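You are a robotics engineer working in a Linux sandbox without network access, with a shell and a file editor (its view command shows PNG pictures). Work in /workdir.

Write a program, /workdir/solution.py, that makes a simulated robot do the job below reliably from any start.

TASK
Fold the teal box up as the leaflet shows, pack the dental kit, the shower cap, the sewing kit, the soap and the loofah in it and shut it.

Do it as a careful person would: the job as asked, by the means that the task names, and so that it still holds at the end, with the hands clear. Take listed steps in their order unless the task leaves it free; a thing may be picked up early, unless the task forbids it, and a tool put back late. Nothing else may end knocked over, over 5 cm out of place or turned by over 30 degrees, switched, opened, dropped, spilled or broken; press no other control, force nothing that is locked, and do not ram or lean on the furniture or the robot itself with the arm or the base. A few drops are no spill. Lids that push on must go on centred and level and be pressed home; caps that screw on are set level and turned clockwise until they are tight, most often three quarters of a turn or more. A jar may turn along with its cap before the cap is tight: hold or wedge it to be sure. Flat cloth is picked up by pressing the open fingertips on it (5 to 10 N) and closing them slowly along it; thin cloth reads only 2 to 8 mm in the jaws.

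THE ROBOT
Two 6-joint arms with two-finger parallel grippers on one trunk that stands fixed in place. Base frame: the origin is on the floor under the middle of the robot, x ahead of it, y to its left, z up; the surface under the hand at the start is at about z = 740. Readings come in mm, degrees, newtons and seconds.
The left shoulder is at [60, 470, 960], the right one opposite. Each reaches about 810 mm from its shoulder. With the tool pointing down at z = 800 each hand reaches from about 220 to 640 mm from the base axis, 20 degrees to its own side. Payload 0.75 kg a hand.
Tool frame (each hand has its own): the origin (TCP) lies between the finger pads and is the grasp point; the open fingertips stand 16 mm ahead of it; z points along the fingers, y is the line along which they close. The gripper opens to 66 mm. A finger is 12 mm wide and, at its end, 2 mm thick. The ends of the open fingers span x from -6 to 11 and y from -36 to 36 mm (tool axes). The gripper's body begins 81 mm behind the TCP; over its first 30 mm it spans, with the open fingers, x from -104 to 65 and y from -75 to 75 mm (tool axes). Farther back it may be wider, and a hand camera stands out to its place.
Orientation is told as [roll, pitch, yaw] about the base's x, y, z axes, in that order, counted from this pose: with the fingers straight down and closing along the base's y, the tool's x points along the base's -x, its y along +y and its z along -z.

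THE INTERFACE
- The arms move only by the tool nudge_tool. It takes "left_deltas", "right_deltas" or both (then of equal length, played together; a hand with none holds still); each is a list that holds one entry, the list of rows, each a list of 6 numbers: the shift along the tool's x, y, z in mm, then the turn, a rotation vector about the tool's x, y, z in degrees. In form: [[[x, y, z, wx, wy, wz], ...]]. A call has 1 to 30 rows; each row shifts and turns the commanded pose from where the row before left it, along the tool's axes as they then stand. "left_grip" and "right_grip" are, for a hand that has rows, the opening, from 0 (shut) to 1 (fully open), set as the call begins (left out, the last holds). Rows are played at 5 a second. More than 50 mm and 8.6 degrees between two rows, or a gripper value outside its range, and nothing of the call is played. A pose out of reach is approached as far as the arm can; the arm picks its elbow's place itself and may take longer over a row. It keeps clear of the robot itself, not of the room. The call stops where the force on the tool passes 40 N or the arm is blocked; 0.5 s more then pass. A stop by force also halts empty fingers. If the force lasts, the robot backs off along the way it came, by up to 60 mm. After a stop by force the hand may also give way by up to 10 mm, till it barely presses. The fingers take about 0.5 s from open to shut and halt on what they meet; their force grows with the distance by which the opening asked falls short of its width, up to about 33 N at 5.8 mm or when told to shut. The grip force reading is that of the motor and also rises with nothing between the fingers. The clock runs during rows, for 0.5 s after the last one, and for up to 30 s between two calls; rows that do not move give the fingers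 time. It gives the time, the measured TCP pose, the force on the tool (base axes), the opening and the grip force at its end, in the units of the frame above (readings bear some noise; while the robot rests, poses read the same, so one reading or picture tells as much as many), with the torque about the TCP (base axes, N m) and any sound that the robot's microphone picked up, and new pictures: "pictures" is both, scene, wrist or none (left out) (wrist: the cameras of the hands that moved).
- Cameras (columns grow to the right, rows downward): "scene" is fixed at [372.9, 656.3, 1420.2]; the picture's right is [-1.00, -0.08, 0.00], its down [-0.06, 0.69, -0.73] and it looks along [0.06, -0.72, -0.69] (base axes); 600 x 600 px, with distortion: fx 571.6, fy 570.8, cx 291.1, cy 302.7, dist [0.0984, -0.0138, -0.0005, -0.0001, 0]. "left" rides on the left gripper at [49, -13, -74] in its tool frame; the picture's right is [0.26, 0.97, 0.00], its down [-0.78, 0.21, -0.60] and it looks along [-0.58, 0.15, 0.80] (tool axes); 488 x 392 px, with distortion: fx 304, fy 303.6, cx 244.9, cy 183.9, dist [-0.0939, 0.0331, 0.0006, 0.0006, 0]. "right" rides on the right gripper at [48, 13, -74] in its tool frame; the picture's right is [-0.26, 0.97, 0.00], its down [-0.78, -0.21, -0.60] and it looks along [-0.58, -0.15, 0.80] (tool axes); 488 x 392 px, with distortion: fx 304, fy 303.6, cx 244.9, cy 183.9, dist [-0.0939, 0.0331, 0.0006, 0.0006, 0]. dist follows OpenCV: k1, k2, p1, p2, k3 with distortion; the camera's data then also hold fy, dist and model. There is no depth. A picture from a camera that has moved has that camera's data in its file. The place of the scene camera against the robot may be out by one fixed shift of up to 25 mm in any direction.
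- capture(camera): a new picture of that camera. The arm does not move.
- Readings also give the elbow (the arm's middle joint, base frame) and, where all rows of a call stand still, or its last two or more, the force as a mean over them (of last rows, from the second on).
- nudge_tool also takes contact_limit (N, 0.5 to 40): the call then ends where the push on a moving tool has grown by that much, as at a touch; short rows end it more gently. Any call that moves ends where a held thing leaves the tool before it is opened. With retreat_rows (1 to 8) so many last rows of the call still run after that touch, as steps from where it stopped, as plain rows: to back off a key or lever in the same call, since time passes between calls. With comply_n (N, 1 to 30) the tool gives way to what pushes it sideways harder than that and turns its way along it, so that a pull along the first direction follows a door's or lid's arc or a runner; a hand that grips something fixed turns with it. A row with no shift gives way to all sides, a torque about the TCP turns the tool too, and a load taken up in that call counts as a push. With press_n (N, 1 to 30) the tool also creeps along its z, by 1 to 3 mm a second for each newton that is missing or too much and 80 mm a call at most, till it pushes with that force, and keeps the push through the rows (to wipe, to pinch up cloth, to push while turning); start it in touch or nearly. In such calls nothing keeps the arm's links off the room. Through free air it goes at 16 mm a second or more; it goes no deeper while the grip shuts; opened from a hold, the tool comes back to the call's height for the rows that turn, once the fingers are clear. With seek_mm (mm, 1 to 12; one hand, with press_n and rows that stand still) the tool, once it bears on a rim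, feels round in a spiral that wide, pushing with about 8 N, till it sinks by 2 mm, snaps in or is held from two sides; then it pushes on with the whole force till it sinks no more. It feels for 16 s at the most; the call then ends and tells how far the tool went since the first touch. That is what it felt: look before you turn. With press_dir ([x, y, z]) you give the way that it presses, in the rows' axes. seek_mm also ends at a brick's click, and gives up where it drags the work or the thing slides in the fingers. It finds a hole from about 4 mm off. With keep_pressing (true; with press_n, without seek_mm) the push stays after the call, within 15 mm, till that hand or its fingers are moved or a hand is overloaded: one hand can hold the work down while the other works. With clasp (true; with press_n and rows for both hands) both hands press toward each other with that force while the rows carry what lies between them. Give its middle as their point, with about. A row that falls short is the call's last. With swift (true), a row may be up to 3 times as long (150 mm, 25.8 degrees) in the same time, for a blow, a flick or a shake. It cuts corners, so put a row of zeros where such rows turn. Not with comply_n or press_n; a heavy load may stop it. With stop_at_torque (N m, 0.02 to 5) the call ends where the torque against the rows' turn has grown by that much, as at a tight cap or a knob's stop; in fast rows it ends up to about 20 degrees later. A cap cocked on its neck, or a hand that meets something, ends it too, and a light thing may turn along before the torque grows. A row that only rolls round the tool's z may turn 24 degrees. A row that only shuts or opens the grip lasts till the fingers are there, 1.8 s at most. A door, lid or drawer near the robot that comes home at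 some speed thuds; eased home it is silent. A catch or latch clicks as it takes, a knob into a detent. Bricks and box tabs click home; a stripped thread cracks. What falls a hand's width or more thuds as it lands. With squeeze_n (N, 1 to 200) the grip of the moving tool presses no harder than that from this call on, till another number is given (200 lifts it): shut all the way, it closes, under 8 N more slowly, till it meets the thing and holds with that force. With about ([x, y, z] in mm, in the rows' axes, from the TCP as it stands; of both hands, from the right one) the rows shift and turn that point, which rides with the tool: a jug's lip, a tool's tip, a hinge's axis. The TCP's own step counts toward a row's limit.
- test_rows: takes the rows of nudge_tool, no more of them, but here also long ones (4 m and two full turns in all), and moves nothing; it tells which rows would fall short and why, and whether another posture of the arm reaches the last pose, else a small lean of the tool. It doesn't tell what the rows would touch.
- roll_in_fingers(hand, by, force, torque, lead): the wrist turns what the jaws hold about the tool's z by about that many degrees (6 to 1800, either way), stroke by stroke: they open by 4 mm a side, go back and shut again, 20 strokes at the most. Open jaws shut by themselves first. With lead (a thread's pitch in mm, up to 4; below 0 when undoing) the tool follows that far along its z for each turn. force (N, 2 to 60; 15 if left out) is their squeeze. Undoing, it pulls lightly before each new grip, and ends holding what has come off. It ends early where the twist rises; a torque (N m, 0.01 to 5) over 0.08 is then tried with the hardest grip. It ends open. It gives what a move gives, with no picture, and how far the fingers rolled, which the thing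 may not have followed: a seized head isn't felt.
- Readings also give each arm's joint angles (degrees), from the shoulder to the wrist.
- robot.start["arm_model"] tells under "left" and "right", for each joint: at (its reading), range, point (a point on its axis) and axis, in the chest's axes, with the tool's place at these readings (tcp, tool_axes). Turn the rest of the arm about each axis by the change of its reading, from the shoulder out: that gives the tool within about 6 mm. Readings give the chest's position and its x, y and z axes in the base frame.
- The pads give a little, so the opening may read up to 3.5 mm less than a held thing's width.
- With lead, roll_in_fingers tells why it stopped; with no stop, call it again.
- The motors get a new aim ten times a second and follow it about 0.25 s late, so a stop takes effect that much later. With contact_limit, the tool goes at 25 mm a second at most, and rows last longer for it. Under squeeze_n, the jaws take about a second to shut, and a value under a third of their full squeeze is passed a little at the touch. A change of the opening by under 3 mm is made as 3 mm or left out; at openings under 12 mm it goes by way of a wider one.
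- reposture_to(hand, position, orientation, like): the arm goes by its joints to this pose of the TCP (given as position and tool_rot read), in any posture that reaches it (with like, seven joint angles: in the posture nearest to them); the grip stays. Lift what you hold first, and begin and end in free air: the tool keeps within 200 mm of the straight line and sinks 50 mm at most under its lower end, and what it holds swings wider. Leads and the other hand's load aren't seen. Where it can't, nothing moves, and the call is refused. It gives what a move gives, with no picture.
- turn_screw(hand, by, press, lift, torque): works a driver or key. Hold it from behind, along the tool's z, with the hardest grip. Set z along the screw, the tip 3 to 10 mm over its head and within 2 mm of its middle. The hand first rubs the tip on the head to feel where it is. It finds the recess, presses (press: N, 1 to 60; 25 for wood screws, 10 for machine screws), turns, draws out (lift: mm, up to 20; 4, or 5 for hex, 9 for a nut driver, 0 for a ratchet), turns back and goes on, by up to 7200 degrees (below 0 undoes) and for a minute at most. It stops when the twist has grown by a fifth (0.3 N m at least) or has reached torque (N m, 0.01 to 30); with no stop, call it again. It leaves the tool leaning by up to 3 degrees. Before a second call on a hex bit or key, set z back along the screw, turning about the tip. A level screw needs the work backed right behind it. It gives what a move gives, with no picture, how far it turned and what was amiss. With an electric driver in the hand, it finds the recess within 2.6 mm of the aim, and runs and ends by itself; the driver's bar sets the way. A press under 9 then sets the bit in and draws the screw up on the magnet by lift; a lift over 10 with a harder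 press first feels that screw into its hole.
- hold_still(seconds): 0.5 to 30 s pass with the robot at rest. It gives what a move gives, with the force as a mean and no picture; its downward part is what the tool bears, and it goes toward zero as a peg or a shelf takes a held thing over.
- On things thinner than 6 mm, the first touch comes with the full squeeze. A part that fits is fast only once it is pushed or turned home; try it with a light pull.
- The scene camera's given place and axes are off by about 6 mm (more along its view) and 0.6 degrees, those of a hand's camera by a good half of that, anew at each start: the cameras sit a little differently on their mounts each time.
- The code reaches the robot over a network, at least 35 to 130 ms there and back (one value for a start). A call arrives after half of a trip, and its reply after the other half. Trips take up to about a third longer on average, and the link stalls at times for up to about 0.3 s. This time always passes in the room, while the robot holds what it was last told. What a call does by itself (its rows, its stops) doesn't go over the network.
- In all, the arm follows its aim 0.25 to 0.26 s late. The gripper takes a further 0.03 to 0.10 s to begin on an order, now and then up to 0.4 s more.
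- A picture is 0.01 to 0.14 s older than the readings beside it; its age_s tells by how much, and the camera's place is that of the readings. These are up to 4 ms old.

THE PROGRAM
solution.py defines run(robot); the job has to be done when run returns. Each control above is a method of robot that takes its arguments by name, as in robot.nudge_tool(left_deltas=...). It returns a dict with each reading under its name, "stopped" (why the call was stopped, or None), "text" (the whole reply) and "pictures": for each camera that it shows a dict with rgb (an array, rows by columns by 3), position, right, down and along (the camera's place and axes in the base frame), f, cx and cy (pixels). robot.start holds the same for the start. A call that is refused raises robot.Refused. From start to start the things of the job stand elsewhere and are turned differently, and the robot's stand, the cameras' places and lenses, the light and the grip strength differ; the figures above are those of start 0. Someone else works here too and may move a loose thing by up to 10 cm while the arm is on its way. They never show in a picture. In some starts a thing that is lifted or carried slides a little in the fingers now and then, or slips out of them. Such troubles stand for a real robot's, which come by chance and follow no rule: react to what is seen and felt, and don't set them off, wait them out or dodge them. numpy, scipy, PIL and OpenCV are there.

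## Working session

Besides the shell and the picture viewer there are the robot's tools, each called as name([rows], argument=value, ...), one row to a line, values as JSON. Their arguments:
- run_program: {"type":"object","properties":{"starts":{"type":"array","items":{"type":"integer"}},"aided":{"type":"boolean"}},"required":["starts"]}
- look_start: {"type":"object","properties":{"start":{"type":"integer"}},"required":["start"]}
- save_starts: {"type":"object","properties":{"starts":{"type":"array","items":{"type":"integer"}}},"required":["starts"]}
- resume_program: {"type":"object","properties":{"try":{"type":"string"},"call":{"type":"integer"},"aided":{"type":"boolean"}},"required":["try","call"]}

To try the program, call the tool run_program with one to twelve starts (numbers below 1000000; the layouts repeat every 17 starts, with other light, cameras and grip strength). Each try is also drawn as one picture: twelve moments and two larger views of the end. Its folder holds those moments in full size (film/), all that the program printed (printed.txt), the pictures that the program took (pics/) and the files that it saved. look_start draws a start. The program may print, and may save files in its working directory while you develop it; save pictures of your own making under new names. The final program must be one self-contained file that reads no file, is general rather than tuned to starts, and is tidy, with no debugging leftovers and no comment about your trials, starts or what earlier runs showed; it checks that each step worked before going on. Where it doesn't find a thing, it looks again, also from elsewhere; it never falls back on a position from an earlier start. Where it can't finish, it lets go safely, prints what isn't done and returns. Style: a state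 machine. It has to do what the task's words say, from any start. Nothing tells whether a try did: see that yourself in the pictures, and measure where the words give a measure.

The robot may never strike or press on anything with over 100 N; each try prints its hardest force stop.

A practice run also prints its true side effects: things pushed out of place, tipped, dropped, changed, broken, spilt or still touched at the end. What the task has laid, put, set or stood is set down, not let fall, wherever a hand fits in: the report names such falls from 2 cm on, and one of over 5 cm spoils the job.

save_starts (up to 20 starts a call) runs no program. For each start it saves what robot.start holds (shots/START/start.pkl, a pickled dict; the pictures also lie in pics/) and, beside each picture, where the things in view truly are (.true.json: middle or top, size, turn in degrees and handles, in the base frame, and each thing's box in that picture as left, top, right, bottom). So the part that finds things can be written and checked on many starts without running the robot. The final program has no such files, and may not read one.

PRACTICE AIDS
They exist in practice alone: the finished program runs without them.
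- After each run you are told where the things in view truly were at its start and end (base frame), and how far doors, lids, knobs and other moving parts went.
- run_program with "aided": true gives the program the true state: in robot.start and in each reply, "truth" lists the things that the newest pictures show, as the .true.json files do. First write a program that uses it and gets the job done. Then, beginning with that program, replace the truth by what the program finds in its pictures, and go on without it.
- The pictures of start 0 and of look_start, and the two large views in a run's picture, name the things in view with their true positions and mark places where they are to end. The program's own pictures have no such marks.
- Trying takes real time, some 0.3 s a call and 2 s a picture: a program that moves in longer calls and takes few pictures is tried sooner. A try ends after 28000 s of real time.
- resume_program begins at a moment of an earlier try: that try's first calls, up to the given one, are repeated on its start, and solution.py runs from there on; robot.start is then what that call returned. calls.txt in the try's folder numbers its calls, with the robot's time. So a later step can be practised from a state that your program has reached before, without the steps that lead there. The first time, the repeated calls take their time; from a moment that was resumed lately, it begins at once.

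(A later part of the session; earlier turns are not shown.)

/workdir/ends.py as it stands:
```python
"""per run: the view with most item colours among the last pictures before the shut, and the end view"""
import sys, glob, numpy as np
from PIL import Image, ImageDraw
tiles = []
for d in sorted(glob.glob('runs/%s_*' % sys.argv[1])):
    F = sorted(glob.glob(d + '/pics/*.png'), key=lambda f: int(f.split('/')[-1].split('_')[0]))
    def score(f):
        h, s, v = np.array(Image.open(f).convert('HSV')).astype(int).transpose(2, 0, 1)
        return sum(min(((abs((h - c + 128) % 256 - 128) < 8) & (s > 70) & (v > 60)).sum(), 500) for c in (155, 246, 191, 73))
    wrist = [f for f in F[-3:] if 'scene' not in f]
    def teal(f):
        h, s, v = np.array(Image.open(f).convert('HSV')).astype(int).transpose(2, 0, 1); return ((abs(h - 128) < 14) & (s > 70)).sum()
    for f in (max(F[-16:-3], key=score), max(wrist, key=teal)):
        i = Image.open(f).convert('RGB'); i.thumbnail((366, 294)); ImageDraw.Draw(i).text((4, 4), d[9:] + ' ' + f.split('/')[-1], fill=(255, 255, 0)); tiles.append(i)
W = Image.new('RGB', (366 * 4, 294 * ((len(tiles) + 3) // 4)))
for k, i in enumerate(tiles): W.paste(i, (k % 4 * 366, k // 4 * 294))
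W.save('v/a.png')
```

View /workdir/v/a.png

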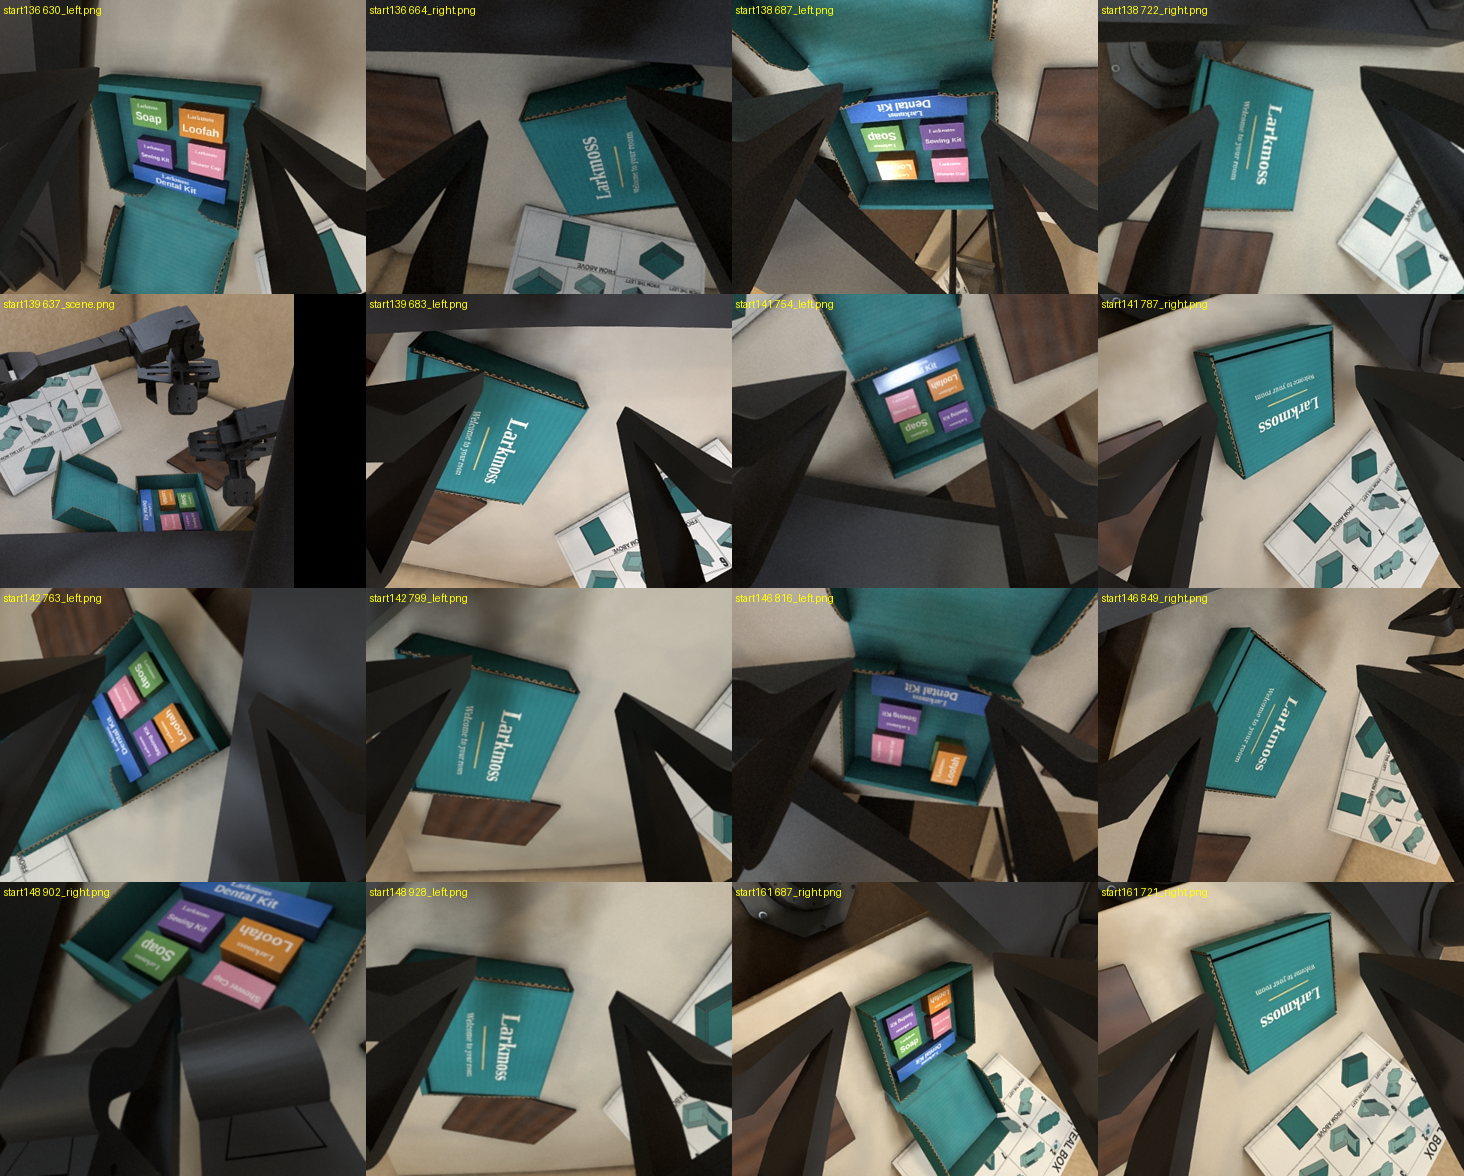

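run_program(starts=[137,140,143,147,149,150,152,162])

```text
start 137: the program ran to its end; ended at 1166 s after 670 calls; force stops 2, the hardest at 47 N; side effects: none; picture: runs/104_start137/film.png
truly, at the start (base frame, mm): teal box middle [349.0, 67.0, 741.0], turned -27.0 degrees; dental kit middle [275.0, -440.0, 758.0], turned 158.0 degrees; teal box inside top [350.0, 69.0, 743.0], turned -27.0 degrees; shower cap middle [350.0, -382.0, 758.0], turned 158.0 degrees; sewing kit middle [261.0, -346.0, 756.0], turned 158.0 degrees; soap middle [383.0, -300.0, 757.0], turned 158.0 degrees; loofah middle [293.0, -265.0, 759.0], turned 158.0 degrees; teal box front wall middle [299.0, -33.0, 741.0], turned to -0.0 degrees (shut 90.0, open 0.0); teal box wall top middle [286.0, -59.0, 741.0], turned to -0.0 degrees (shut 90.0, open 0.0); teal box inner wall middle [273.0, -84.0, 741.0], turned to -0.0 degrees (shut 90.0, open 0.0); teal box left front ear middle [185.0, 23.0, 741.0], turned to -0.0 degrees (shut 90.0, open 0.0); teal box left side middle [235.0, 124.0, 741.0], turned to 0.0 degrees (shut 90.0, open 0.0); teal box right front ear middle [412.0, -90.0, 741.0], turned to -0.0 degrees (shut 90.0, open 0.0); teal box right side middle [463.0, 10.0, 741.0], turned to 0.0 degrees (shut 90.0, open 0.0); teal box back wall middle [399.0, 167.0, 741.0], turned to -0.0 degrees (shut 90.0, open 0.0); teal box left back ear middle [286.0, 224.0, 741.0], turned to 0.0 degrees (shut 90.0, open 0.0)
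truly, at the end (base frame, mm): sundries board middle [309.0, -355.0, 744.0], turned 158.0 degrees; teal box back wall middle [409.0, 96.0, 767.0], turned to 87.6 degrees (shut 90.0, open 0.0)
truly, parts that move: teal box front wall turns from 90 (shut) to 0 (open) degrees: -0 at the start, -2.9 to 90.6 on the way, 89.5 at the end; teal box wall top turns from 90 (shut) to 0 (open) degrees: -0 at the start, -0.2 to 121.6 on the way, 94.9 at the end; teal box inner wall turns from 90 (shut) to 0 (open) degrees: -0 at the start, -0 to 109 on the way, 84.2 at the end; teal box left front ear turns from 90 (shut) to 0 (open) degrees: -0 at the start, -76.8 to 155.9 on the way, 89.6 at the end; teal box left side turns from 90 (shut) to 0 (open) degrees: 0 at the start, 0 to 160.7 on the way, 89.8 at the end; teal box right front ear turns from 90 (shut) to 0 (open) degrees: -0 at the start, -77.3 to 159.9 on the way, 89.6 at the end; teal box right side turns from 90 (shut) to 0 (open) degrees: 0 at the start, 0 to 160.7 on the way, 89.9 at the end; teal box back wall turns from 90 (shut) to 0 (open) degrees: -0 at the start, -1 to 91.3 on the way, 87.6 at the end
flap: stopped in row 3 (left hand): the force on the tool passed its limit at 40 N (the readings are from after the stop); the commanded pose is now the measured one
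The box is folded, packed and shut.

start 140: the program ran to its end; ended at 975 s after 594 calls; force stops 0; side effects: none; picture: runs/104_start140/film.png
truly, at the start (base frame, mm): teal box middle [421.0, 94.0, 741.0], turned 26.0 degrees; dental kit middle [503.0, -210.0, 758.0], turned -2.0 degrees; teal box inside top [420.0, 96.0, 743.0], turned 26.0 degrees; shower cap middle [453.0, -291.0, 758.0], turned -2.0 degrees; sewing kit middle [549.0, -293.0, 756.0], turned -2.0 degrees; soap middle [451.0, -379.0, 757.0], turned -2.0 degrees; loofah middle [547.0, -381.0, 759.0], turned -2.0 degrees; teal box left side middle [307.0, 37.0, 741.0], turned to 0.0 degrees (shut 90.0, open 0.0); teal box left front ear middle [357.0, -63.0, 741.0], turned to -0.0 degrees (shut 90.0, open 0.0); teal box front wall middle [471.0, -6.0, 741.0], turned to -0.0 degrees (shut 90.0, open 0.0); teal box wall top middle [484.0, -32.0, 741.0], turned to -0.0 degrees (shut 90.0, open 0.0); teal box left back ear middle [257.0, 138.0, 741.0], turned to 0.0 degrees (shut 90.0, open 0.0); teal box inner wall middle [496.0, -58.0, 741.0], turned to -0.0 degrees (shut 90.0, open 0.0); teal box back wall middle [371.0, 195.0, 741.0], turned to -0.0 degrees (shut 90.0, open 0.0); sundries board middle [501.0, -302.0, 744.0], turned -2.0 degrees; teal box right side middle [535.0, 151.0, 741.0], turned to 0.0 degrees (shut 90.0, open 0.0)
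truly, at the end (base frame, mm): teal box middle [346.0, -43.0, 742.0], turned -36.0 degrees; teal box inside top [347.0, -41.0, 743.0], turned -36.0 degrees; sundries board middle [501.0, -302.0, 744.0], turned -2.0 degrees; teal box wall top middle [296.0, -110.0, 792.0], turned to 94.9 degrees (shut 90.0, open 0.0); teal box right side middle [428.0, -103.0, 767.0], turned to 89.8 degrees (shut 90.0, open 0.0); teal box front wall middle [294.0, -113.0, 767.0], turned to 89.5 degrees (shut 90.0, open 0.0); teal box right lid wing middle [424.0, -95.0, 772.0], turned to 96.8 degrees (shut 90.0, open 0.0); teal box inner wall middle [299.0, -107.0, 767.0], turned to 84.2 degrees (shut 90.0, open 0.0); teal box lid flap middle [301.0, -103.0, 769.0], turned to 86.6 degrees (shut 90.0, open 0.0)
truly, parts that move: teal box left side turns from 90 (shut) to 0 (open) degrees: 0 at the start, 0 to 159.8 on the way, 89.8 at the end; teal box left front ear turns from 90 (shut) to 0 (open) degrees: -0 at the start, -74.5 to 157.4 on the way, 89.6 at the end; teal box front wall turns from 90 (shut) to 0 (open) degrees: -0 at the start, -0.7 to 90.5 on the way, 89.5 at the end; teal box wall top turns from 90 (shut) to 0 (open) degrees: -0 at the start, -0.4 to 120.1 on the way, 94.9 at the end; teal box left back ear turns from 90 (shut) to 0 (open) degrees: 0 at the start, -74.5 to 159.7 on the way, 89.5 at the end; teal box inner wall turns from 90 (shut) to 0 (open) degrees: -0 at the start, -0 to 109 on the way, 84.2 at the end; teal box back wall turns from 90 (shut) to 0 (open) degrees: -0 at the start, -0.5 to 91.3 on the way, 87.6 at the end; teal box right side turns from 90 (shut) to 0 (open) degrees: 0 at the start, 0 to 160.5 on the way, 89.8 at the end
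Trouble: the soap is not between the jaws
The box is folded, packed and shut.

start 143: the program ran to its end; ended at 1119 s after 637 calls; force stops 0; side effects: none; picture: runs/104_start143/film.png
truly, at the start (base frame, mm): teal box middle [379.0, 50.0, 741.0], turned 11.0 degrees; dental kit middle [334.0, -379.0, 758.0], turned 101.0 degrees; teal box inside top [379.0, 52.0, 743.0], turned 11.0 degrees; shower cap middle [424.0, -411.0, 758.0], turned 101.0 degrees; sewing kit middle [406.0, -317.0, 756.0], turned 101.0 degrees; soap middle [510.0, -395.0, 757.0], turned 101.0 degrees; loofah middle [492.0, -300.0, 759.0], turned 101.0 degrees; teal box left side middle [255.0, 25.0, 741.0], turned to 0.0 degrees (shut 90.0, open 0.0); teal box left front ear middle [277.0, -85.0, 741.0], turned to -0.0 degrees (shut 90.0, open 0.0); teal box front wall middle [402.0, -60.0, 741.0], turned to -0.0 degrees (shut 90.0, open 0.0); teal box wall top middle [407.0, -88.0, 741.0], turned to -0.0 degrees (shut 90.0, open 0.0); teal box inner wall middle [413.0, -116.0, 741.0], turned to -0.0 degrees (shut 90.0, open 0.0); teal box left back ear middle [233.0, 135.0, 741.0], turned to 0.0 degrees (shut 90.0, open 0.0); teal box back wall middle [357.0, 160.0, 741.0], turned to -0.0 degrees (shut 90.0, open 0.0); teal box right side middle [504.0, 75.0, 741.0], turned to 0.0 degrees (shut 90.0, open 0.0); teal box right front ear middle [526.0, -35.0, 741.0], turned to -0.0 degrees (shut 90.0, open 0.0)
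truly, at the end (base frame, mm): sundries board middle [425.0, -362.0, 744.0], turned 101.0 degrees; teal box wall top middle [319.0, 88.0, 792.0], turned to 95.0 degrees (shut 90.0, open 0.0)
truly, parts that move: teal box left side turns from 90 (shut) to 0 (open) degrees: 0 at the start, 0 to 152.5 on the way, 90 at the end; teal box left front ear turns from 90 (shut) to 0 (open) degrees: -0 at the start, -40.8 to 163.1 on the way, 89.6 at the end; teal box front wall turns from 90 (shut) to 0 (open) degrees: -0 at the start, -0 to 90.5 on the way, 89.5 at the end; teal box wall top turns from 90 (shut) to 0 (open) degrees: -0 at the start, -0 to 120.6 on the way, 95 at the end; teal box inner wall turns from 90 (shut) to 0 (open) degrees: -0 at the start, -0 to 109 on the way, 84.2 at the end; teal box left back ear turns from 90 (shut) to 0 (open) degrees: 0 at the start, -41.1 to 159 on the way, 88.4 at the end; teal box back wall turns from 90 (shut) to 0 (open) degrees: -0 at the start, -2.9 to 90.8 on the way, 87.6 at the end; teal box right side turns from 90 (shut) to 0 (open) degrees: 0 at the start, 0 to 160.3 on the way, 89.9 at the end
The box is folded, packed and shut.

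start 147: the program ran to its end; ended at 1117 s after 621 calls; force stops 1, the hardest at 40 N; side effects: none; picture: runs/104_start147/film.png
truly, at the start (base frame, mm): teal box middle [308.0, 230.0, 741.0], turned 29.0 degrees; dental kit middle [623.0, -179.0, 758.0], turned -139.0 degrees; teal box inside top [308.0, 232.0, 743.0], turned 29.0 degrees; shower cap middle [607.0, -85.0, 758.0], turned -139.0 degrees; sewing kit middle [534.0, -148.0, 756.0], turned -139.0 degrees; soap middle [549.0, -19.0, 757.0], turned -139.0 degrees; loofah middle [476.0, -81.0, 759.0], turned -139.0 degrees; teal box front wall middle [363.0, 132.0, 741.0], turned to -0.0 degrees (shut 90.0, open 0.0); teal box wall top middle [376.0, 107.0, 741.0], turned to -0.0 degrees (shut 90.0, open 0.0); teal box inner wall middle [390.0, 82.0, 741.0], turned to -0.0 degrees (shut 90.0, open 0.0); teal box left front ear middle [251.0, 71.0, 741.0], turned to -0.0 degrees (shut 90.0, open 0.0); teal box left side middle [197.0, 169.0, 741.0], turned to 0.0 degrees (shut 90.0, open 0.0); teal box right front ear middle [474.0, 193.0, 741.0], turned to -0.0 degrees (shut 90.0, open 0.0); teal box right side middle [420.0, 292.0, 741.0], turned to 0.0 degrees (shut 90.0, open 0.0); teal box back wall middle [254.0, 329.0, 741.0], turned to -0.0 degrees (shut 90.0, open 0.0); teal box right back ear middle [366.0, 389.0, 741.0], turned to 0.0 degrees (shut 90.0, open 0.0)
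truly, at the end (base frame, mm): teal box middle [345.0, 71.0, 742.0], turned -19.0 degrees; welcome box leaflet middle [665.0, 389.0, 873.0], turned -52.0 degrees; teal box back wall middle [374.0, 154.0, 767.0], turned to 87.6 degrees (shut 90.0, open 0.0); teal box left lid wing middle [257.0, 107.0, 771.0], turned to 96.7 degrees (shut 90.0, open 0.0); teal box lid middle [348.0, 78.0, 791.0], turned to 93.5 degrees (shut 90.0, open 0.0); teal box left side middle [249.0, 105.0, 767.0], turned to 90.0 degrees (shut 90.0, open 0.0)
truly, parts that move: teal box front wall turns from 90 (shut) to 0 (open) degrees: -0 at the start, -0 to 90.6 on the way, 89.5 at the end; teal box wall top turns from 90 (shut) to 0 (open) degrees: -0 at the start, -0 to 133.9 on the way, 94.9 at the end; teal box inner wall turns from 90 (shut) to 0 (open) degrees: -0 at the start, -0 to 109.4 on the way, 84.3 at the end; teal box left front ear turns from 90 (shut) to 0 (open) degrees: -0 at the start, -77.4 to 159.1 on the way, 89.6 at the end; teal box left side turns from 90 (shut) to 0 (open) degrees: 0 at the start, 0 to 160.9 on the way, 90 at the end; teal box right front ear turns from 90 (shut) to 0 (open) degrees: -0 at the start, -78.7 to 158.7 on the way, 89.6 at the end; teal box right side turns from 90 (shut) to 0 (open) degrees: 0 at the start, 0 to 161.1 on the way, 89.8 at the end; teal box back wall turns from 90 (shut) to 0 (open) degrees: -0 at the start, -2.4 to 91.4 on the way, 87.6 at the end
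The box is folded, packed and shut.

start 149: the program ran to its end; ended at 1150 s after 693 calls; force stops 0; side effects: none; picture: runs/104_start149/film.png
truly, at the start (base frame, mm): teal box middle [307.0, 138.0, 741.0], turned 56.0 degrees; dental kit middle [643.0, 69.0, 758.0], turned -32.0 degrees; teal box inside top [306.0, 139.0, 743.0], turned 56.0 degrees; shower cap middle [559.0, 25.0, 758.0], turned -32.0 degrees; sewing kit middle [640.0, -26.0, 756.0], turned -32.0 degrees; soap middle [512.0, -49.0, 757.0], turned -32.0 degrees; loofah middle [594.0, -100.0, 759.0], turned -32.0 degrees; welcome box leaflet middle [544.0, 447.0, 873.0], turned -48.0 degrees; teal box right side middle [379.0, 243.0, 741.0], turned to 0.0 degrees (shut 90.0, open 0.0); teal box right front ear middle [472.0, 180.0, 741.0], turned to -0.0 degrees (shut 90.0, open 0.0); teal box right back ear middle [286.0, 306.0, 741.0], turned to 0.0 degrees (shut 90.0, open 0.0); teal box left front ear middle [329.0, -30.0, 741.0], turned to -0.0 degrees (shut 90.0, open 0.0); teal box left side middle [236.0, 33.0, 741.0], turned to 0.0 degrees (shut 90.0, open 0.0); teal box front wall middle [400.0, 75.0, 741.0], turned to -0.0 degrees (shut 90.0, open 0.0); teal box wall top middle [424.0, 59.0, 741.0], turned to -0.0 degrees (shut 90.0, open 0.0); teal box inner wall middle [448.0, 43.0, 741.0], turned to -0.0 degrees (shut 90.0, open 0.0)
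truly, at the end (base frame, mm): teal box middle [345.0, 23.0, 742.0], turned -16.0 degrees; welcome box leaflet middle [544.0, 447.0, 873.0], turned -48.0 degrees
truly, parts that move: teal box right side turns from 90 (shut) to 0 (open) degrees: 0 at the start, 0 to 161.2 on the way, 89.9 at the end; teal box right front ear turns from 90 (shut) to 0 (open) degrees: -0 at the start, -78.9 to 156 on the way, 89.6 at the end; teal box right back ear turns from 90 (shut) to 0 (open) degrees: 0 at the start, -78.9 to 161.9 on the way, 89.5 at the end; teal box left front ear turns from 90 (shut) to 0 (open) degrees: -0 at the start, -78.7 to 151.5 on the way, 89.6 at the end; teal box left side turns from 90 (shut) to 0 (open) degrees: 0 at the start, 0 to 161.1 on the way, 89.8 at the end; teal box front wall turns from 90 (shut) to 0 (open) degrees: -0 at the start, -1.8 to 90.6 on the way, 89.5 at the end; teal box wall top turns from 90 (shut) to 0 (open) degrees: -0 at the start, -0.3 to 132 on the way, 95.1 at the end; teal box inner wall turns from 90 (shut) to 0 (open) degrees: -0 at the start, -0 to 105.2 on the way, 84.1 at the end
The box is folded, packed and shut.

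start 150: the program ran to its end; ended at 1265 s after 736 calls; force stops 1, the hardest at 40 N; side effects: none; picture: runs/104_start150/film.png
truly, at the start (base frame, mm): teal box middle [302.0, 229.0, 741.0], turned 54.0 degrees; dental kit middle [576.0, 74.0, 758.0], turned -19.0 degrees; teal box inside top [300.0, 230.0, 743.0], turned 54.0 degrees; shower cap middle [504.0, 12.0, 758.0], turned -19.0 degrees; sewing kit middle [595.0, -19.0, 756.0], turned -19.0 degrees; soap middle [475.0, -71.0, 757.0], turned -19.0 degrees; loofah middle [566.0, -102.0, 759.0], turned -19.0 degrees; teal box front wall middle [393.0, 163.0, 741.0], turned to -0.0 degrees (shut 90.0, open 0.0); teal box wall top middle [416.0, 146.0, 741.0], turned to -0.0 degrees (shut 90.0, open 0.0); teal box inner wall middle [439.0, 130.0, 741.0], turned to -0.0 degrees (shut 90.0, open 0.0); teal box right front ear middle [467.0, 266.0, 741.0], turned to -0.0 degrees (shut 90.0, open 0.0); teal box right side middle [376.0, 332.0, 741.0], turned to 0.0 degrees (shut 90.0, open 0.0); teal box left front ear middle [319.0, 60.0, 741.0], turned to -0.0 degrees (shut 90.0, open 0.0); teal box left side middle [227.0, 126.0, 741.0], turned to 0.0 degrees (shut 90.0, open 0.0); teal box back wall middle [211.0, 295.0, 741.0], turned to -0.0 degrees (shut 90.0, open 0.0); teal box right back ear middle [286.0, 398.0, 741.0], turned to 0.0 degrees (shut 90.0, open 0.0)
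truly, at the end (base frame, mm): welcome box leaflet middle [624.0, 440.0, 873.0], turned -29.0 degrees; teal box back wall middle [350.0, 114.0, 767.0], turned to 87.6 degrees (shut 90.0, open 0.0)
truly, parts that move: teal box front wall turns from 90 (shut) to 0 (open) degrees: -0 at the start, -3.8 to 90.5 on the way, 89.5 at the end; teal box wall top turns from 90 (shut) to 0 (open) degrees: -0 at the start, -0.2 to 128.2 on the way, 95 at the end; teal box inner wall turns from 90 (shut) to 0 (open) degrees: -0 at the start, -0 to 102.7 on the way, 84.2 at the end; teal box right front ear turns from 90 (shut) to 0 (open) degrees: -0 at the start, -78.9 to 157.8 on the way, 89.6 at the end; teal box right side turns from 90 (shut) to 0 (open) degrees: 0 at the start, 0 to 161.4 on the way, 89.8 at the end; teal box left front ear turns from 90 (shut) to 0 (open) degrees: -0 at the start, -78.5 to 157.4 on the way, 89.6 at the end; teal box left side turns from 90 (shut) to 0 (open) degrees: 0 at the start, 0 to 161 on the way, 89.8 at the end; teal box back wall turns from 90 (shut) to 0 (open) degrees: -0 at the start, -1.5 to 91.4 on the way, 87.6 at the end
Trouble: the dental kit has slipped out
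The box is folded, packed and shut.

start 152: the program ran to its end; ended at 1339 s after 758 calls; force stops 2, the hardest at 48 N; side effects: none; picture: runs/104_start152/film.png
truly, at the start (base frame, mm): teal box middle [304.0, 206.0, 741.0], turned 80.0 degrees; dental kit middle [636.0, -20.0, 758.0], turned -68.0 degrees; teal box inside top [303.0, 206.0, 743.0], turned 80.0 degrees; shower cap middle [542.0, -7.0, 758.0], turned -68.0 degrees; sewing kit middle [579.0, -96.0, 756.0], turned -68.0 degrees; soap middle [461.0, -41.0, 757.0], turned -68.0 degrees; loofah middle [497.0, -130.0, 759.0], turned -68.0 degrees; teal box front wall middle [415.0, 186.0, 741.0], turned to -0.0 degrees (shut 90.0, open 0.0); teal box right front ear middle [437.0, 311.0, 741.0], turned to -0.0 degrees (shut 90.0, open 0.0); teal box wall top middle [443.0, 181.0, 741.0], turned to -0.0 degrees (shut 90.0, open 0.0); teal box inner wall middle [471.0, 176.0, 741.0], turned to -0.0 degrees (shut 90.0, open 0.0); sundries board middle [551.0, -56.0, 744.0], turned -68.0 degrees; teal box right side middle [327.0, 331.0, 741.0], turned to 0.0 degrees (shut 90.0, open 0.0); teal box left front ear middle [393.0, 61.0, 741.0], turned to -0.0 degrees (shut 90.0, open 0.0); teal box left side middle [282.0, 80.0, 741.0], turned to 0.0 degrees (shut 90.0, open 0.0); welcome box leaflet middle [449.0, 533.0, 873.0], turned -41.0 degrees
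truly, at the end (base frame, mm): welcome box leaflet middle [449.0, 533.0, 873.0], turned -41.0 degrees; teal box back wall middle [373.0, 219.0, 767.0], turned to 87.6 degrees (shut 90.0, open 0.0); teal box left lid wing middle [250.0, 188.0, 771.0], turned to 96.2 degrees (shut 90.0, open 0.0); teal box lid middle [336.0, 147.0, 791.0], turned to 93.4 degrees (shut 90.0, open 0.0); teal box left side middle [243.0, 188.0, 767.0], turned to 89.8 degrees (shut 90.0, open 0.0)
truly, parts that move: teal box front wall turns from 90 (shut) to 0 (open) degrees: -0 at the start, -0 to 90.6 on the way, 89.5 at the end; teal box right front ear turns from 90 (shut) to 0 (open) degrees: -0 at the start, -78.9 to 160.2 on the way, 89.6 at the end; teal box wall top turns from 90 (shut) to 0 (open) degrees: -0 at the start, -0.1 to 128.9 on the way, 94.9 at the end; teal box inner wall turns from 90 (shut) to 0 (open) degrees: -0 at the start, -0 to 100.8 on the way, 84.3 at the end; teal box right side turns from 90 (shut) to 0 (open) degrees: 0 at the start, 0 to 161.7 on the way, 89.8 at the end; teal box left front ear turns from 90 (shut) to 0 (open) degrees: -0 at the start, -78.9 to 157.2 on the way, 89.6 at the end; teal box left side turns from 90 (shut) to 0 (open) degrees: 0 at the start, 0 to 161.1 on the way, 89.8 at the end; teal box back wall turns from 90 (shut) to 0 (open) degrees: -0 at the start, -1.3 to 91.4 on the way, 87.6 at the end
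Trouble: out of reach
Trouble: out of reach
flap: stopped in row 3 (left hand): the force on the tool passed its limit at 40 N (the readings are from after the stop); the commanded pose is now the measured one
The box is folded, packed and shut.

start 162: the program ran to its end; ended at 1353 s after 779 calls; force stops 1, the hardest at 40 N; side effects: none; picture: runs/104_start162/film.png
truly, at the start (base frame, mm): teal box middle [312.0, 274.0, 741.0], turned 55.0 degrees; dental kit middle [627.0, 41.0, 758.0], turned -68.0 degrees; teal box inside top [311.0, 275.0, 743.0], turned 55.0 degrees; shower cap middle [533.0, 54.0, 758.0], turned -68.0 degrees; sewing kit middle [569.0, -35.0, 756.0], turned -68.0 degrees; soap middle [451.0, 21.0, 757.0], turned -68.0 degrees; loofah middle [487.0, -68.0, 759.0], turned -68.0 degrees; teal box right side middle [386.0, 378.0, 741.0], turned to 0.0 degrees (shut 90.0, open 0.0); teal box right front ear middle [478.0, 313.0, 741.0], turned to -0.0 degrees (shut 90.0, open 0.0); teal box right back ear middle [295.0, 443.0, 741.0], turned to 0.0 degrees (shut 90.0, open 0.0); teal box front wall middle [404.0, 209.0, 741.0], turned to -0.0 degrees (shut 90.0, open 0.0); welcome box leaflet middle [617.0, 402.0, 873.0], turned -38.0 degrees; teal box wall top middle [427.0, 193.0, 741.0], turned to -0.0 degrees (shut 90.0, open 0.0); teal box back wall middle [221.0, 339.0, 741.0], turned to -0.0 degrees (shut 90.0, open 0.0); teal box inner wall middle [450.0, 176.0, 741.0], turned to -0.0 degrees (shut 90.0, open 0.0); teal box left front ear middle [330.0, 106.0, 741.0], turned to -0.0 degrees (shut 90.0, open 0.0)
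truly, at the end (base frame, mm): teal box middle [328.0, 192.0, 742.0], turned -25.0 degrees; teal box inside top [329.0, 194.0, 743.0], turned -25.0 degrees; welcome box leaflet middle [617.0, 402.0, 873.0], turned -38.0 degrees; teal box back wall middle [365.0, 271.0, 767.0], turned to 87.6 degrees (shut 90.0, open 0.0); teal box lid middle [331.0, 198.0, 790.0], turned to 93.9 degrees (shut 90.0, open 0.0); teal box left lid wing middle [244.0, 237.0, 771.0], turned to 96.7 degrees (shut 90.0, open 0.0); teal box left side middle [236.0, 236.0, 767.0], turned to 90.0 degrees (shut 90.0, open 0.0); teal box right lid wing middle [416.0, 155.0, 770.0], turned to 95.7 degrees (shut 90.0, open 0.0); teal box right side middle [420.0, 148.0, 767.0], turned to 89.8 degrees (shut 90.0, open 0.0); teal box wall top middle [292.0, 117.0, 792.0], turned to 95.0 degrees (shut 90.0, open 0.0)
truly, parts that move: teal box right side turns from 90 (shut) to 0 (open) degrees: 0 at the start, 0 to 159.6 on the way, 89.8 at the end; teal box right front ear turns from 90 (shut) to 0 (open) degrees: -0 at the start, -71.2 to 158.8 on the way, 89.6 at the end; teal box right back ear turns from 90 (shut) to 0 (open) degrees: 0 at the start, -71.2 to 160.7 on the way, 89.5 at the end; teal box front wall turns from 90 (shut) to 0 (open) degrees: -0 at the start, -0 to 90.6 on the way, 89.5 at the end; teal box wall top turns from 90 (shut) to 0 (open) degrees: -0 at the start, -0 to 129.1 on the way, 95 at the end; teal box back wall turns from 90 (shut) to 0 (open) degrees: -0 at the start, -1 to 91.3 on the way, 87.6 at the end; teal box inner wall turns from 90 (shut) to 0 (open) degrees: -0 at the start, -0 to 109 on the way, 84.2 at the end; teal box left front ear turns from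 90 (shut) to 0 (open) degrees: -0 at the start, -77.8 to 154.5 on the way, 89.6 at the end
left_back_ear: the card is not between the jaws
The box is folded, packed and shut.
```

```bash
cd /workdir && python3 ends.py 104
```

```text
(no output)
```

View /workdir/v/a.png

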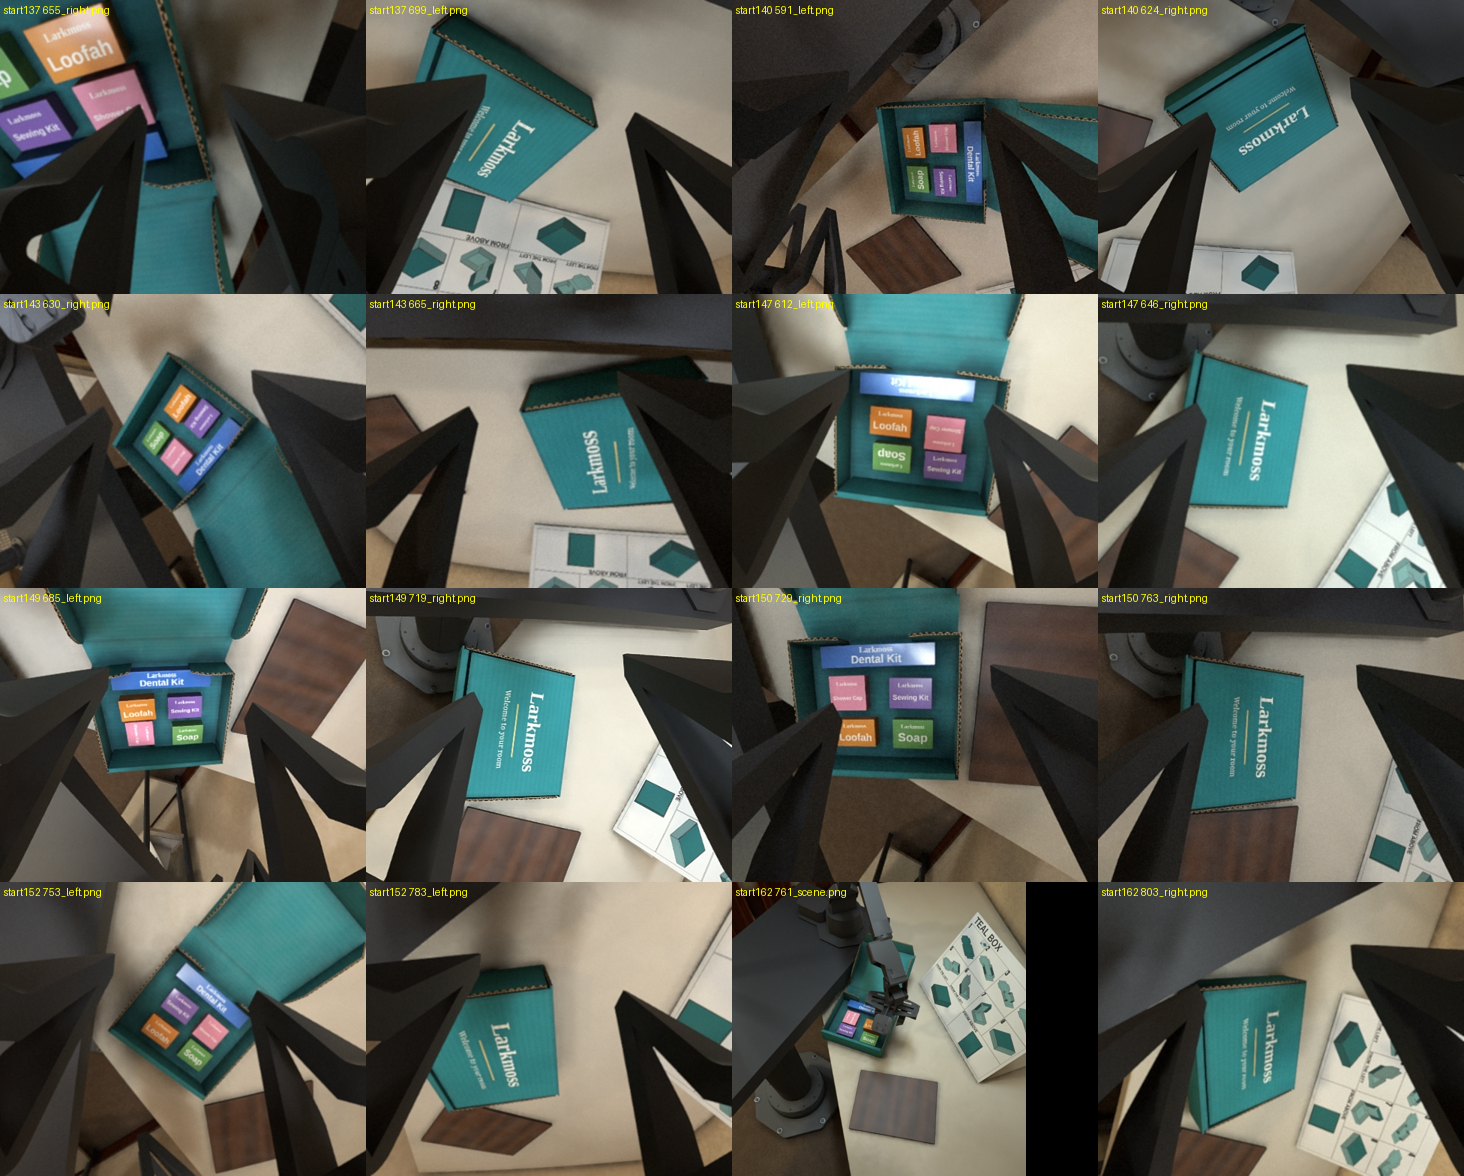

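```bash
cd /workdir; sed -n 1,60p src/p1*; awk 'length > 150' prog.py | wc -l; awk '{ if (length > m) m = length } END {print m}' prog.py; grep -n "#" prog.py | cut -c1-170; grep -n "print(\|open(\|truth\|pickle" prog.py; python3 -m pyflakes prog.py 2>&1 | head; grep -l "^flap: stopped" runs/09*/out.txt runs/08*/out.txt
```

```text
"""Folds the teal mailer box, packs the five sundries into it and shuts it.

Lengths are in mm, angles in degrees, forces in N. Poses are 4x4 matrices.
"""
import contextlib
import copy
import functools
import itertools
import re
from collections import Counter, namedtuple

import cv2
import numpy as np
from scipy.ndimage import map_coordinates
from scipy.sparse import csgraph, csr_matrix
from scipy.spatial import cKDTree
from scipy.spatial.transform import Rotation

TABLE = 740.0
HANDS = ('left', 'right')
OTHER = {'left': 'right', 'right': 'left'}


class Failed(Exception):
    """A step did not work out."""


class Hopeless(Failed):
    """Trying again would not help."""


class Hidden(Failed):
    """An item is not to be seen."""


class Blocked(Failed):
    """A move was stopped or fell short."""


# ------------------------------------------------------------------ geometry

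inv = np.linalg.inv


def sind(a):
    return np.sin(np.radians(a))


def cosd(a):
    return np.cos(np.radians(a))


def atand(y, x):
    return np.degrees(np.arctan2(y, x))


def wrap(a):
    return (a + 180) % 360 - 180


7
155
40:# ------------------------------------------------------------------ geometry
128:# ------------------------------------------------------------------ the arms
144:# Balls (x, y, z, radius in the tool frame) over the hull that the robot keeps clear of itself.
231:# ------------------------------------------------------------------ the things
399:# A hue, how far it may be off, the least saturation, and whether it is a small glossy pack's.
410:# The leaflet's face, with points on it that lie in its teal drawings and between them.
431:# ------------------------------------------------------------------ seeing
659:# ------------------------------------------------------------------ moving
916:# ------------------------------------------------------------------ the folds
917:# A stroke is given in the frame of a crease: u across it and out, v along it, w up.
923:# The hand goes through the poses while its point pushes with the force; then it does what the duty names.
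1139:# ------------------------------------------------------------------ planning
1557:# ------------------------------------------------------------------ packing
1695:# ------------------------------------------------------------------ the job
1730:    # -------------------------------------------------------------- knowing what is where
1852:    # -------------------------------------------------------------- states
2306:    # -------------------------------------------------------------- handiwork
2097:            print(step.name + ':', trouble)
2277:        print('The box is folded, packed and shut.')
2281:        print('Trouble:', trouble)
2287:            print('Not done:', ', '.join(left + ['putting the board back'] * (self.board_waits is not None)))
2421:            print('The', hand, 'hand is held up:', stop)
python3.13: No module named pyflakes
runs/082_start50/out.txt
```

```bash
cd /workdir && cat stops.py; python3 stops.py 094 | cut -c1-200; python3 stops.py 097 | cut -c1-200
```

```text
import sys, glob, re
for d in sorted(sum((glob.glob('runs/%s*' % a) for a in sys.argv[1:]), [])):
    L = open(d + '/out.txt').read().split('\n'); st = ''; n0 = 0
    for i, l in enumerate(L):
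        if l.startswith('== '): st = ' '.join(l.split()[4:7]); n0 = i
        if 'STOP' in l:
            prev = next(x for x in L[i - 1::-1] if re.match(r'      \d', x))
            print(d[5:], st, '+%d' % (i - n0), re.sub(r'\(the readings.*|; the comm.*|stopped in |the force on the tool passed its limit at| hand', '', l.strip()[5:]), '|', ' '.join(re.findall(r'^ +\d+|[LR](?=\[)|F\[[^]]*\]', prev)).strip())
094_start122 fold right left +18 row 3 (left):  40 N  | 46 L F[4 11 17] R F[-7 -1 22]
094_start122 fold inner right +15 row 3 (right): the held thing left the tool | 278 R F[12 -6 10] L F[-4 -2 22]
094_start122 pack +8 row 4 (right): the held thing left the tool | 529 R F[-8 -6 6]
094_start124 fold right left +18 row 3 (left):  41 N  | 47 L F[5 10 16] R F[0 1 21]
094_start124 fold right left +11 row 3 (left):  40 N  | 75 L F[6 14 21] R F[-14 -3 25]
094_start124 fold right left +14 row 9 (left):  40 N  | 77 R F[14 7 11]
094_start124 fold inner right +16 row 3 (right): the held thing left the tool | 371 R F[9 -10 10] L F[-4 0 20]
094_start129 fold right left +11 row 3 (left):  46 N  | 72 L F[2 9 15] R F[4 1 23]
094_start129 fold right left +14 row 10 (left):  40 N  | 74 R F[7 2 20]
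094_start129 fold inner left +22 row 1 (left):  40 N  | 335 L F[2 3 8] R F[-2 -2 22]
094_start130 fold left right +18 row 3 (right):  40 N  | 94 R F[16 -6 12] L F[-7 -3 26]
094_start132 fold inner right +15 row 3 (right): the held thing left the tool | 297 R F[7 -8 8] L F[-5 2 22]
094_start133 fold right left +19 row 3 (left):  41 N  | 50 L F[5 10 15] R F[-3 0 22]
094_start133 fold inner left +15 row 3 (left): the held thing left the tool | 297 L F[3 8 8] R F[-6 0 21]
094_start133 fold shut left +10 row 3 (left):  40 N  | 722 L F[0 7 31] R F[4 -1 21]
094_start133 fold shut left +12 row 2 (left):  48 N  | 782 L F[-5 14 33] R F[11 1 20]
094_start133 fold shut left +13 row 3 (left):  42 N  | 815 L F[-10 12 26] R F[12 1 17]
094_start133 fold shut left +7 row 14 (left):  48 N  | 842 L F[0 -2 3] R F[-1 1 22]
094_start133 fold shut left +13 row 4 (left):  40 N  | 875 L F[-12 6 22] R F[12 2 17]
094_start135 fold right left +19 row 3 (left):  48 N  | 45 L F[4 -2 14] R F[1 -1 25]
094_start135 move_box +5 row 1 (left):  40 N  | 193 L F[8 -2 34]
094_start135 fold inner left +15 row 3 (left): the held thing left the tool | 284 L F[4 5 6] R F[-5 0 25]
094_start145 fold right left +19 row 3 (left):  40 N  | 46 L F[2 7 14] R F[0 2 24]
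094_start145 fold inner right +9 row 1 (left):  42 N  | 302 R F[6 -11 2] L F[-12 2 26]
097_start119 fold inner left +18 row 3 (left): the held thing left the tool | 283 L F[-7 -8 -9] R F[-1 0 21]
097_start121 fold right left +18 row 3 (left):  42 N  | 45 L F[3 10 14] R F[-2 1 22]
097_start121 fold inner right +15 row 3 (right): the held thing left the tool | 305 R F[9 -10 9] L F[-4 -2 20]
097_start123 fold inner right +16 row 7 (right): the held thing left the tool | 247 R F[11 -2 9] L F[-4 -4 21]
097_start125 fold right left +19 row 3 (left):  40 N  | 46 L F[2 9 17] R F[-4 0 23]
097_start134 fold left right +19 row 3 (right):  47 N  | 79 R F[6 1 15] L F[-3 0 28]
097_start134 fold inner right +16 row 7 (right): the held thing left the tool | 260 R F[9 -2 8] L F[-3 -4 22]
097_start144 fold right left +18 row 3 (left):  40 N  | 44 L F[2 7 14] R F[-6 -2 23]
097_start144 fold inner right +15 row 3 (right): the held thing left the tool | 308 R F[9 -8 8] L F[-7 -4 21]
```

```bash
cd /workdir && grep -hE "^(flap|right|left|front|inner|back|tabs|shut|Trouble|The )[a-z_]*" runs/089*/out.txt runs/091*/out.txt runs/092*/out.txt runs/094*/out.txt runs/097*/out.txt | cut -c1-60 | sed -E 's/row [0-9]+//' | sort | uniq -c | sort -rn | head -30; for r in 103_start138 103_start146 104_start137 104_start152; do grep -n -v "s [a-z_]*$" runs/$r/calls.txt | cut -c1-150 | head -8; echo; done
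```

```text
     33 The box is folded, packed and shut.
     11 Trouble: the fingers stand on something
      4 shut: stopped in  (left hand): the force on the tool pa
      2 Trouble: stopped in  (left hand): the held thing left t
      1 shut: the box has slipped from under the fingers
      1 shut: stopped in  (left hand): the force on the tool p
      1 inner: stopped in  (left hand): the force on the tool p
      1 Trouble: the soap is out of reach
      1 Trouble: the soap has slipped out
      1 Trouble: the shower cap is out of reach
      1 Trouble: the sewing kit is not between the jaws
      1 Trouble: the dental kit is out of reach
      1 Trouble: stopped in  (right hand): the held thing left 
      1 Trouble: stopped in  (left hand): the force on the tool
      1 Trouble: out of reach
      1 Trouble: no place for packing
      1 Trouble: moving the box for shut keeps failing
      1 Trouble: a finger stands on the soap
```

```bash
cd /workdir && python3 - <<'E'
import re
for r in ('104_start137','103_start138'):
    L=[l.split() for l in open(f'runs/{r}/calls.txt')]
    out=[];run=[]
    for a,b in zip(L,L[1:]):
        if b[3]=='nudge_tool': run.append((int(b[0]),float(b[1])-float(a[1])))
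        else:
            if len(run)>7 and run[0][0]>330 and run[0][0]<600: print(r,run[0][0],b[1],len(run),' '.join('%.1f'%d for _,d in run))
            run=[]
E
grep -n -A32 "fold flap" runs/097_start121/out.txt | sed -E 's/ (fr|to|in|R|L|rfe|lfe|rbe|lbe|rw|lw)=[-0-9]+//g' | cut -c1-160
```

```text
104_start137 370 704.1 20 0.7 1.4 1.4 1.0 1.6 1.1 1.2 1.0 1.3 3.6 1.4 1.3 1.4 1.2 2.5 2.2 1.2 0.9 1.4 2.0
104_start137 403 753.0 20 0.8 1.4 1.3 1.0 1.8 1.2 1.2 1.1 1.3 3.6 1.3 1.4 1.4 1.1 2.6 2.1 1.2 1.0 1.3 4.6
104_start137 450 815.7 8 0.8 1.3 1.4 0.9 1.6 1.4 1.2 2.7
104_start137 476 867.0 19 0.8 1.4 1.3 1.0 1.6 1.1 1.2 0.9 1.4 3.6 1.3 1.2 2.6 1.5 1.2 1.0 1.3 3.3 2.0
103_start138 344 638.1 17 0.8 1.6 1.4 1.2 1.6 1.7 1.8 1.8 1.6 2.2 2.1 1.8 1.2 1.2 1.0 1.3 2.5
103_start138 384 732.1 20 0.8 1.4 1.4 0.9 1.9 1.2 1.1 1.0 1.4 3.6 1.4 1.3 1.4 1.2 2.6 2.1 1.2 1.0 1.4 2.6
103_start138 416 780.9 20 0.8 1.4 1.3 1.0 1.8 1.1 1.2 1.0 1.4 3.6 1.3 1.4 1.4 1.4 2.6 2.1 1.2 1.0 1.4 2.2
103_start138 448 811.1 8 0.8 1.4 1.4 0.9 1.8 1.5 1.2 2.8
103_start138 473 859.5 18 0.8 1.3 1.4 1.0 1.8 1.1 1.4 1.0 1.3 3.6 1.4 1.2 2.6 1.5 1.2 1.2 1.3 2.5
103_start138 512 925.5 17 5.8 1.2 1.5 1.2 1.2 1.5 1.2 2.7 1.2 3.7 1.1 1.5 1.0 1.4 0.9 1.4 1.8
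385:== 445 t797 real1185 fold flap left margin 28
386-      446 L[11 327 48] e[0 2 -1] F[0 -2 3] g66 498,26,789/47/34 ba=34
387-      447 R[-31 192 36] e[-1 -2 0] F[1 0 3] g0 498,26,789/47/34 ba=34
388-      451 R[-31 194 16] e[-1 -1 1] F[-11 -1 3] g0 498,26,789/47/34 ba=34
389-      452 R[-29 197 5] e[1 2 -1] F[-12 -2 4] g0 498,26,789/47/34 ba=34
390-      453 R[-29 197 4] e[1 2 -1] F[3 1 21] g0 498,26,790/47/34 ba=34
391-      455 L[26 -8 49] e[2 1 -1] F[5 -1 0] g66 R[-104 29 4] e[2 -1 -2] F[1 -2 21] g0 498,26,790/47/34 ba=34
392-      456 L[21 -8 17] e[1 1 0] F[5 0 4] g66 R[-104 29 4] e[2 -1 -2] F[0 -2 22] g0 498,26,790/47/34 ba=34
393-      457 L[18 -10 4] e[-1 0 0] F[4 0 5] g66 R[-104 29 4] e[2 -1 -2] F[0 -2 20] g0 498,26,790/47/34 ba=34
394-      458 L[18 -10 4] e[-1 0 0] F[4 1 15] g66 R[-104 29 4] e[2 -1 -2] F[1 -3 20] g0 498,26,790/47/34 ba=34
395-      459 L[17 -9 4] e[4 0 0] F[11 0 12] g66 R[-104 29 4] e[2 -1 -2] F[1 -2 21] g0 498,26,790/47/34 ba=34
396-      460 L[11 -8 4] e[2 1 0] F[24 0 16] g66 R[-104 30 4] e[1 0 -1] F[-8 7 22] g0 498,26,790/47/34 ba=34
397-      461 L[12 -9 5] e[2 1 0] F[11 0 7] g66 R[-105 30 4] e[1 0 -1] F[-8 7 23] g0 498,26,790/47/34 ba=34 fl=2
398-      462 L[11 -11 6] e[2 0 1] F[15 -1 16] g66 R[-105 30 4] e[1 0 -1] F[-8 7 22] g0 498,26,790/47/34 ba=34 fl=4
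399-      463 L[11 0 7] e[3 -1 0] F[22 -1 6] g66 R[-105 30 4] e[1 0 -1] F[-7 6 24] g0 498,25,790/47/34 ba=34 fl=4
400-      464 L[-13 -1 46] e[-6 -1 3] F[4 2 -8] g66 R[-105 30 4] e[1 0 -1] F[-6 6 25] g0 498,25,790/47/34 ba=34 fl=67
401-      465 L[-28 -6 37] e[-3 -1 1] F[10 0 4] g66 R[-105 29 4] e[1 -1 -1] F[-3 1 22] g0 498,25,790/47/34 ba=34 fl=85
402-      466 L[-40 -7 36] e[0 -1 -1] F[12 0 2] g66 R[-105 30 4] e[1 -1 -1] F[-5 -2 24] g0 498,25,790/47/34 ba=34 fl=108
403-      467 L[-40 -7 36] e[0 -1 -1] F[9 1 2] g66 R[-105 29 4] e[1 -1 -1] F[-4 -1 23] g0 498,25,790/47/34 ba=34 fl=108
404-      468 L[-17 -5 34] e[-1 0 2] F[-4 1 -5] g66 R[-104 29 4] e[1 -1 -2] F[1 -5 23] g0 498,25,790/47/34 ba=34 fl=69
405-      469 L[-16 -5 94] e[-1 0 2] F[0 1 -5] g66 R[-104 29 4] e[1 -1 -2] F[1 -6 23] g0 498,25,790/47/34 ba=34 fl=60
406-      470 R[-29 196 4] e[1 1 -2] F[9 0 4] g0 498,25,790/47/34 ba=34 fl=60
407-      471 R[-32 195 62] e[-2 0 -8] F[1 0 -6] g0 498,25,789/47/33 ba=34 fl=60
408-      472 L[129 313 188] e[0 1 1] F[1 -1 -4] g66 R[-102 352 196] e[-2 1 -4] F[13 8 0] g66 498,25,789/47/33 ba=34 fl=60
409-   see 475 box [518.7  12.6  47.1  34.1] err [ 20.7 -12.4] 0.1 tilt 33 moved 3/90/94/85 ba=34/34 fl=58/60/90/90/90/94/90/90/87/98
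410-== 475 t844 real1240 set_out
411-      476 L[101 64 118] e[0 2 -1] F[1 0 3] g36 R[-458 -261 170] e[-1 1 -4] F[-4 5 -2] g66 498,25,789/47/33 ba=34
412-      479 L[101 32 75] e[0 1 1] F[-1 8 2] g36 498,25,789/47/33 ba=34
413-      480 L[101 31 75] e[0 0 2] F[0 8 2] g2 497,23,789/47/33 ba=34
414-      481 L[-20 105 33] e[0 -1 3] F[0 9 1] g2 317,63,743/5/1 ba=33
415-      482 L[102 -1 33] e[0 -1 3] F[3 -4 0] g30 317,63,741/5/0 ba=33
416-      483 L[100 1 89] e[-2 1 -1] F[1 -1 -4] g30 317,63,741/5/0 ba=33
417-      484 L[54 139 175] e[0 1 1] F[7 -7 -2] g66 R[133 -101 155] e[-1 0 -1] F[-8 -5 0] g66 317,63,741/5/0 ba=33 fl=59
```

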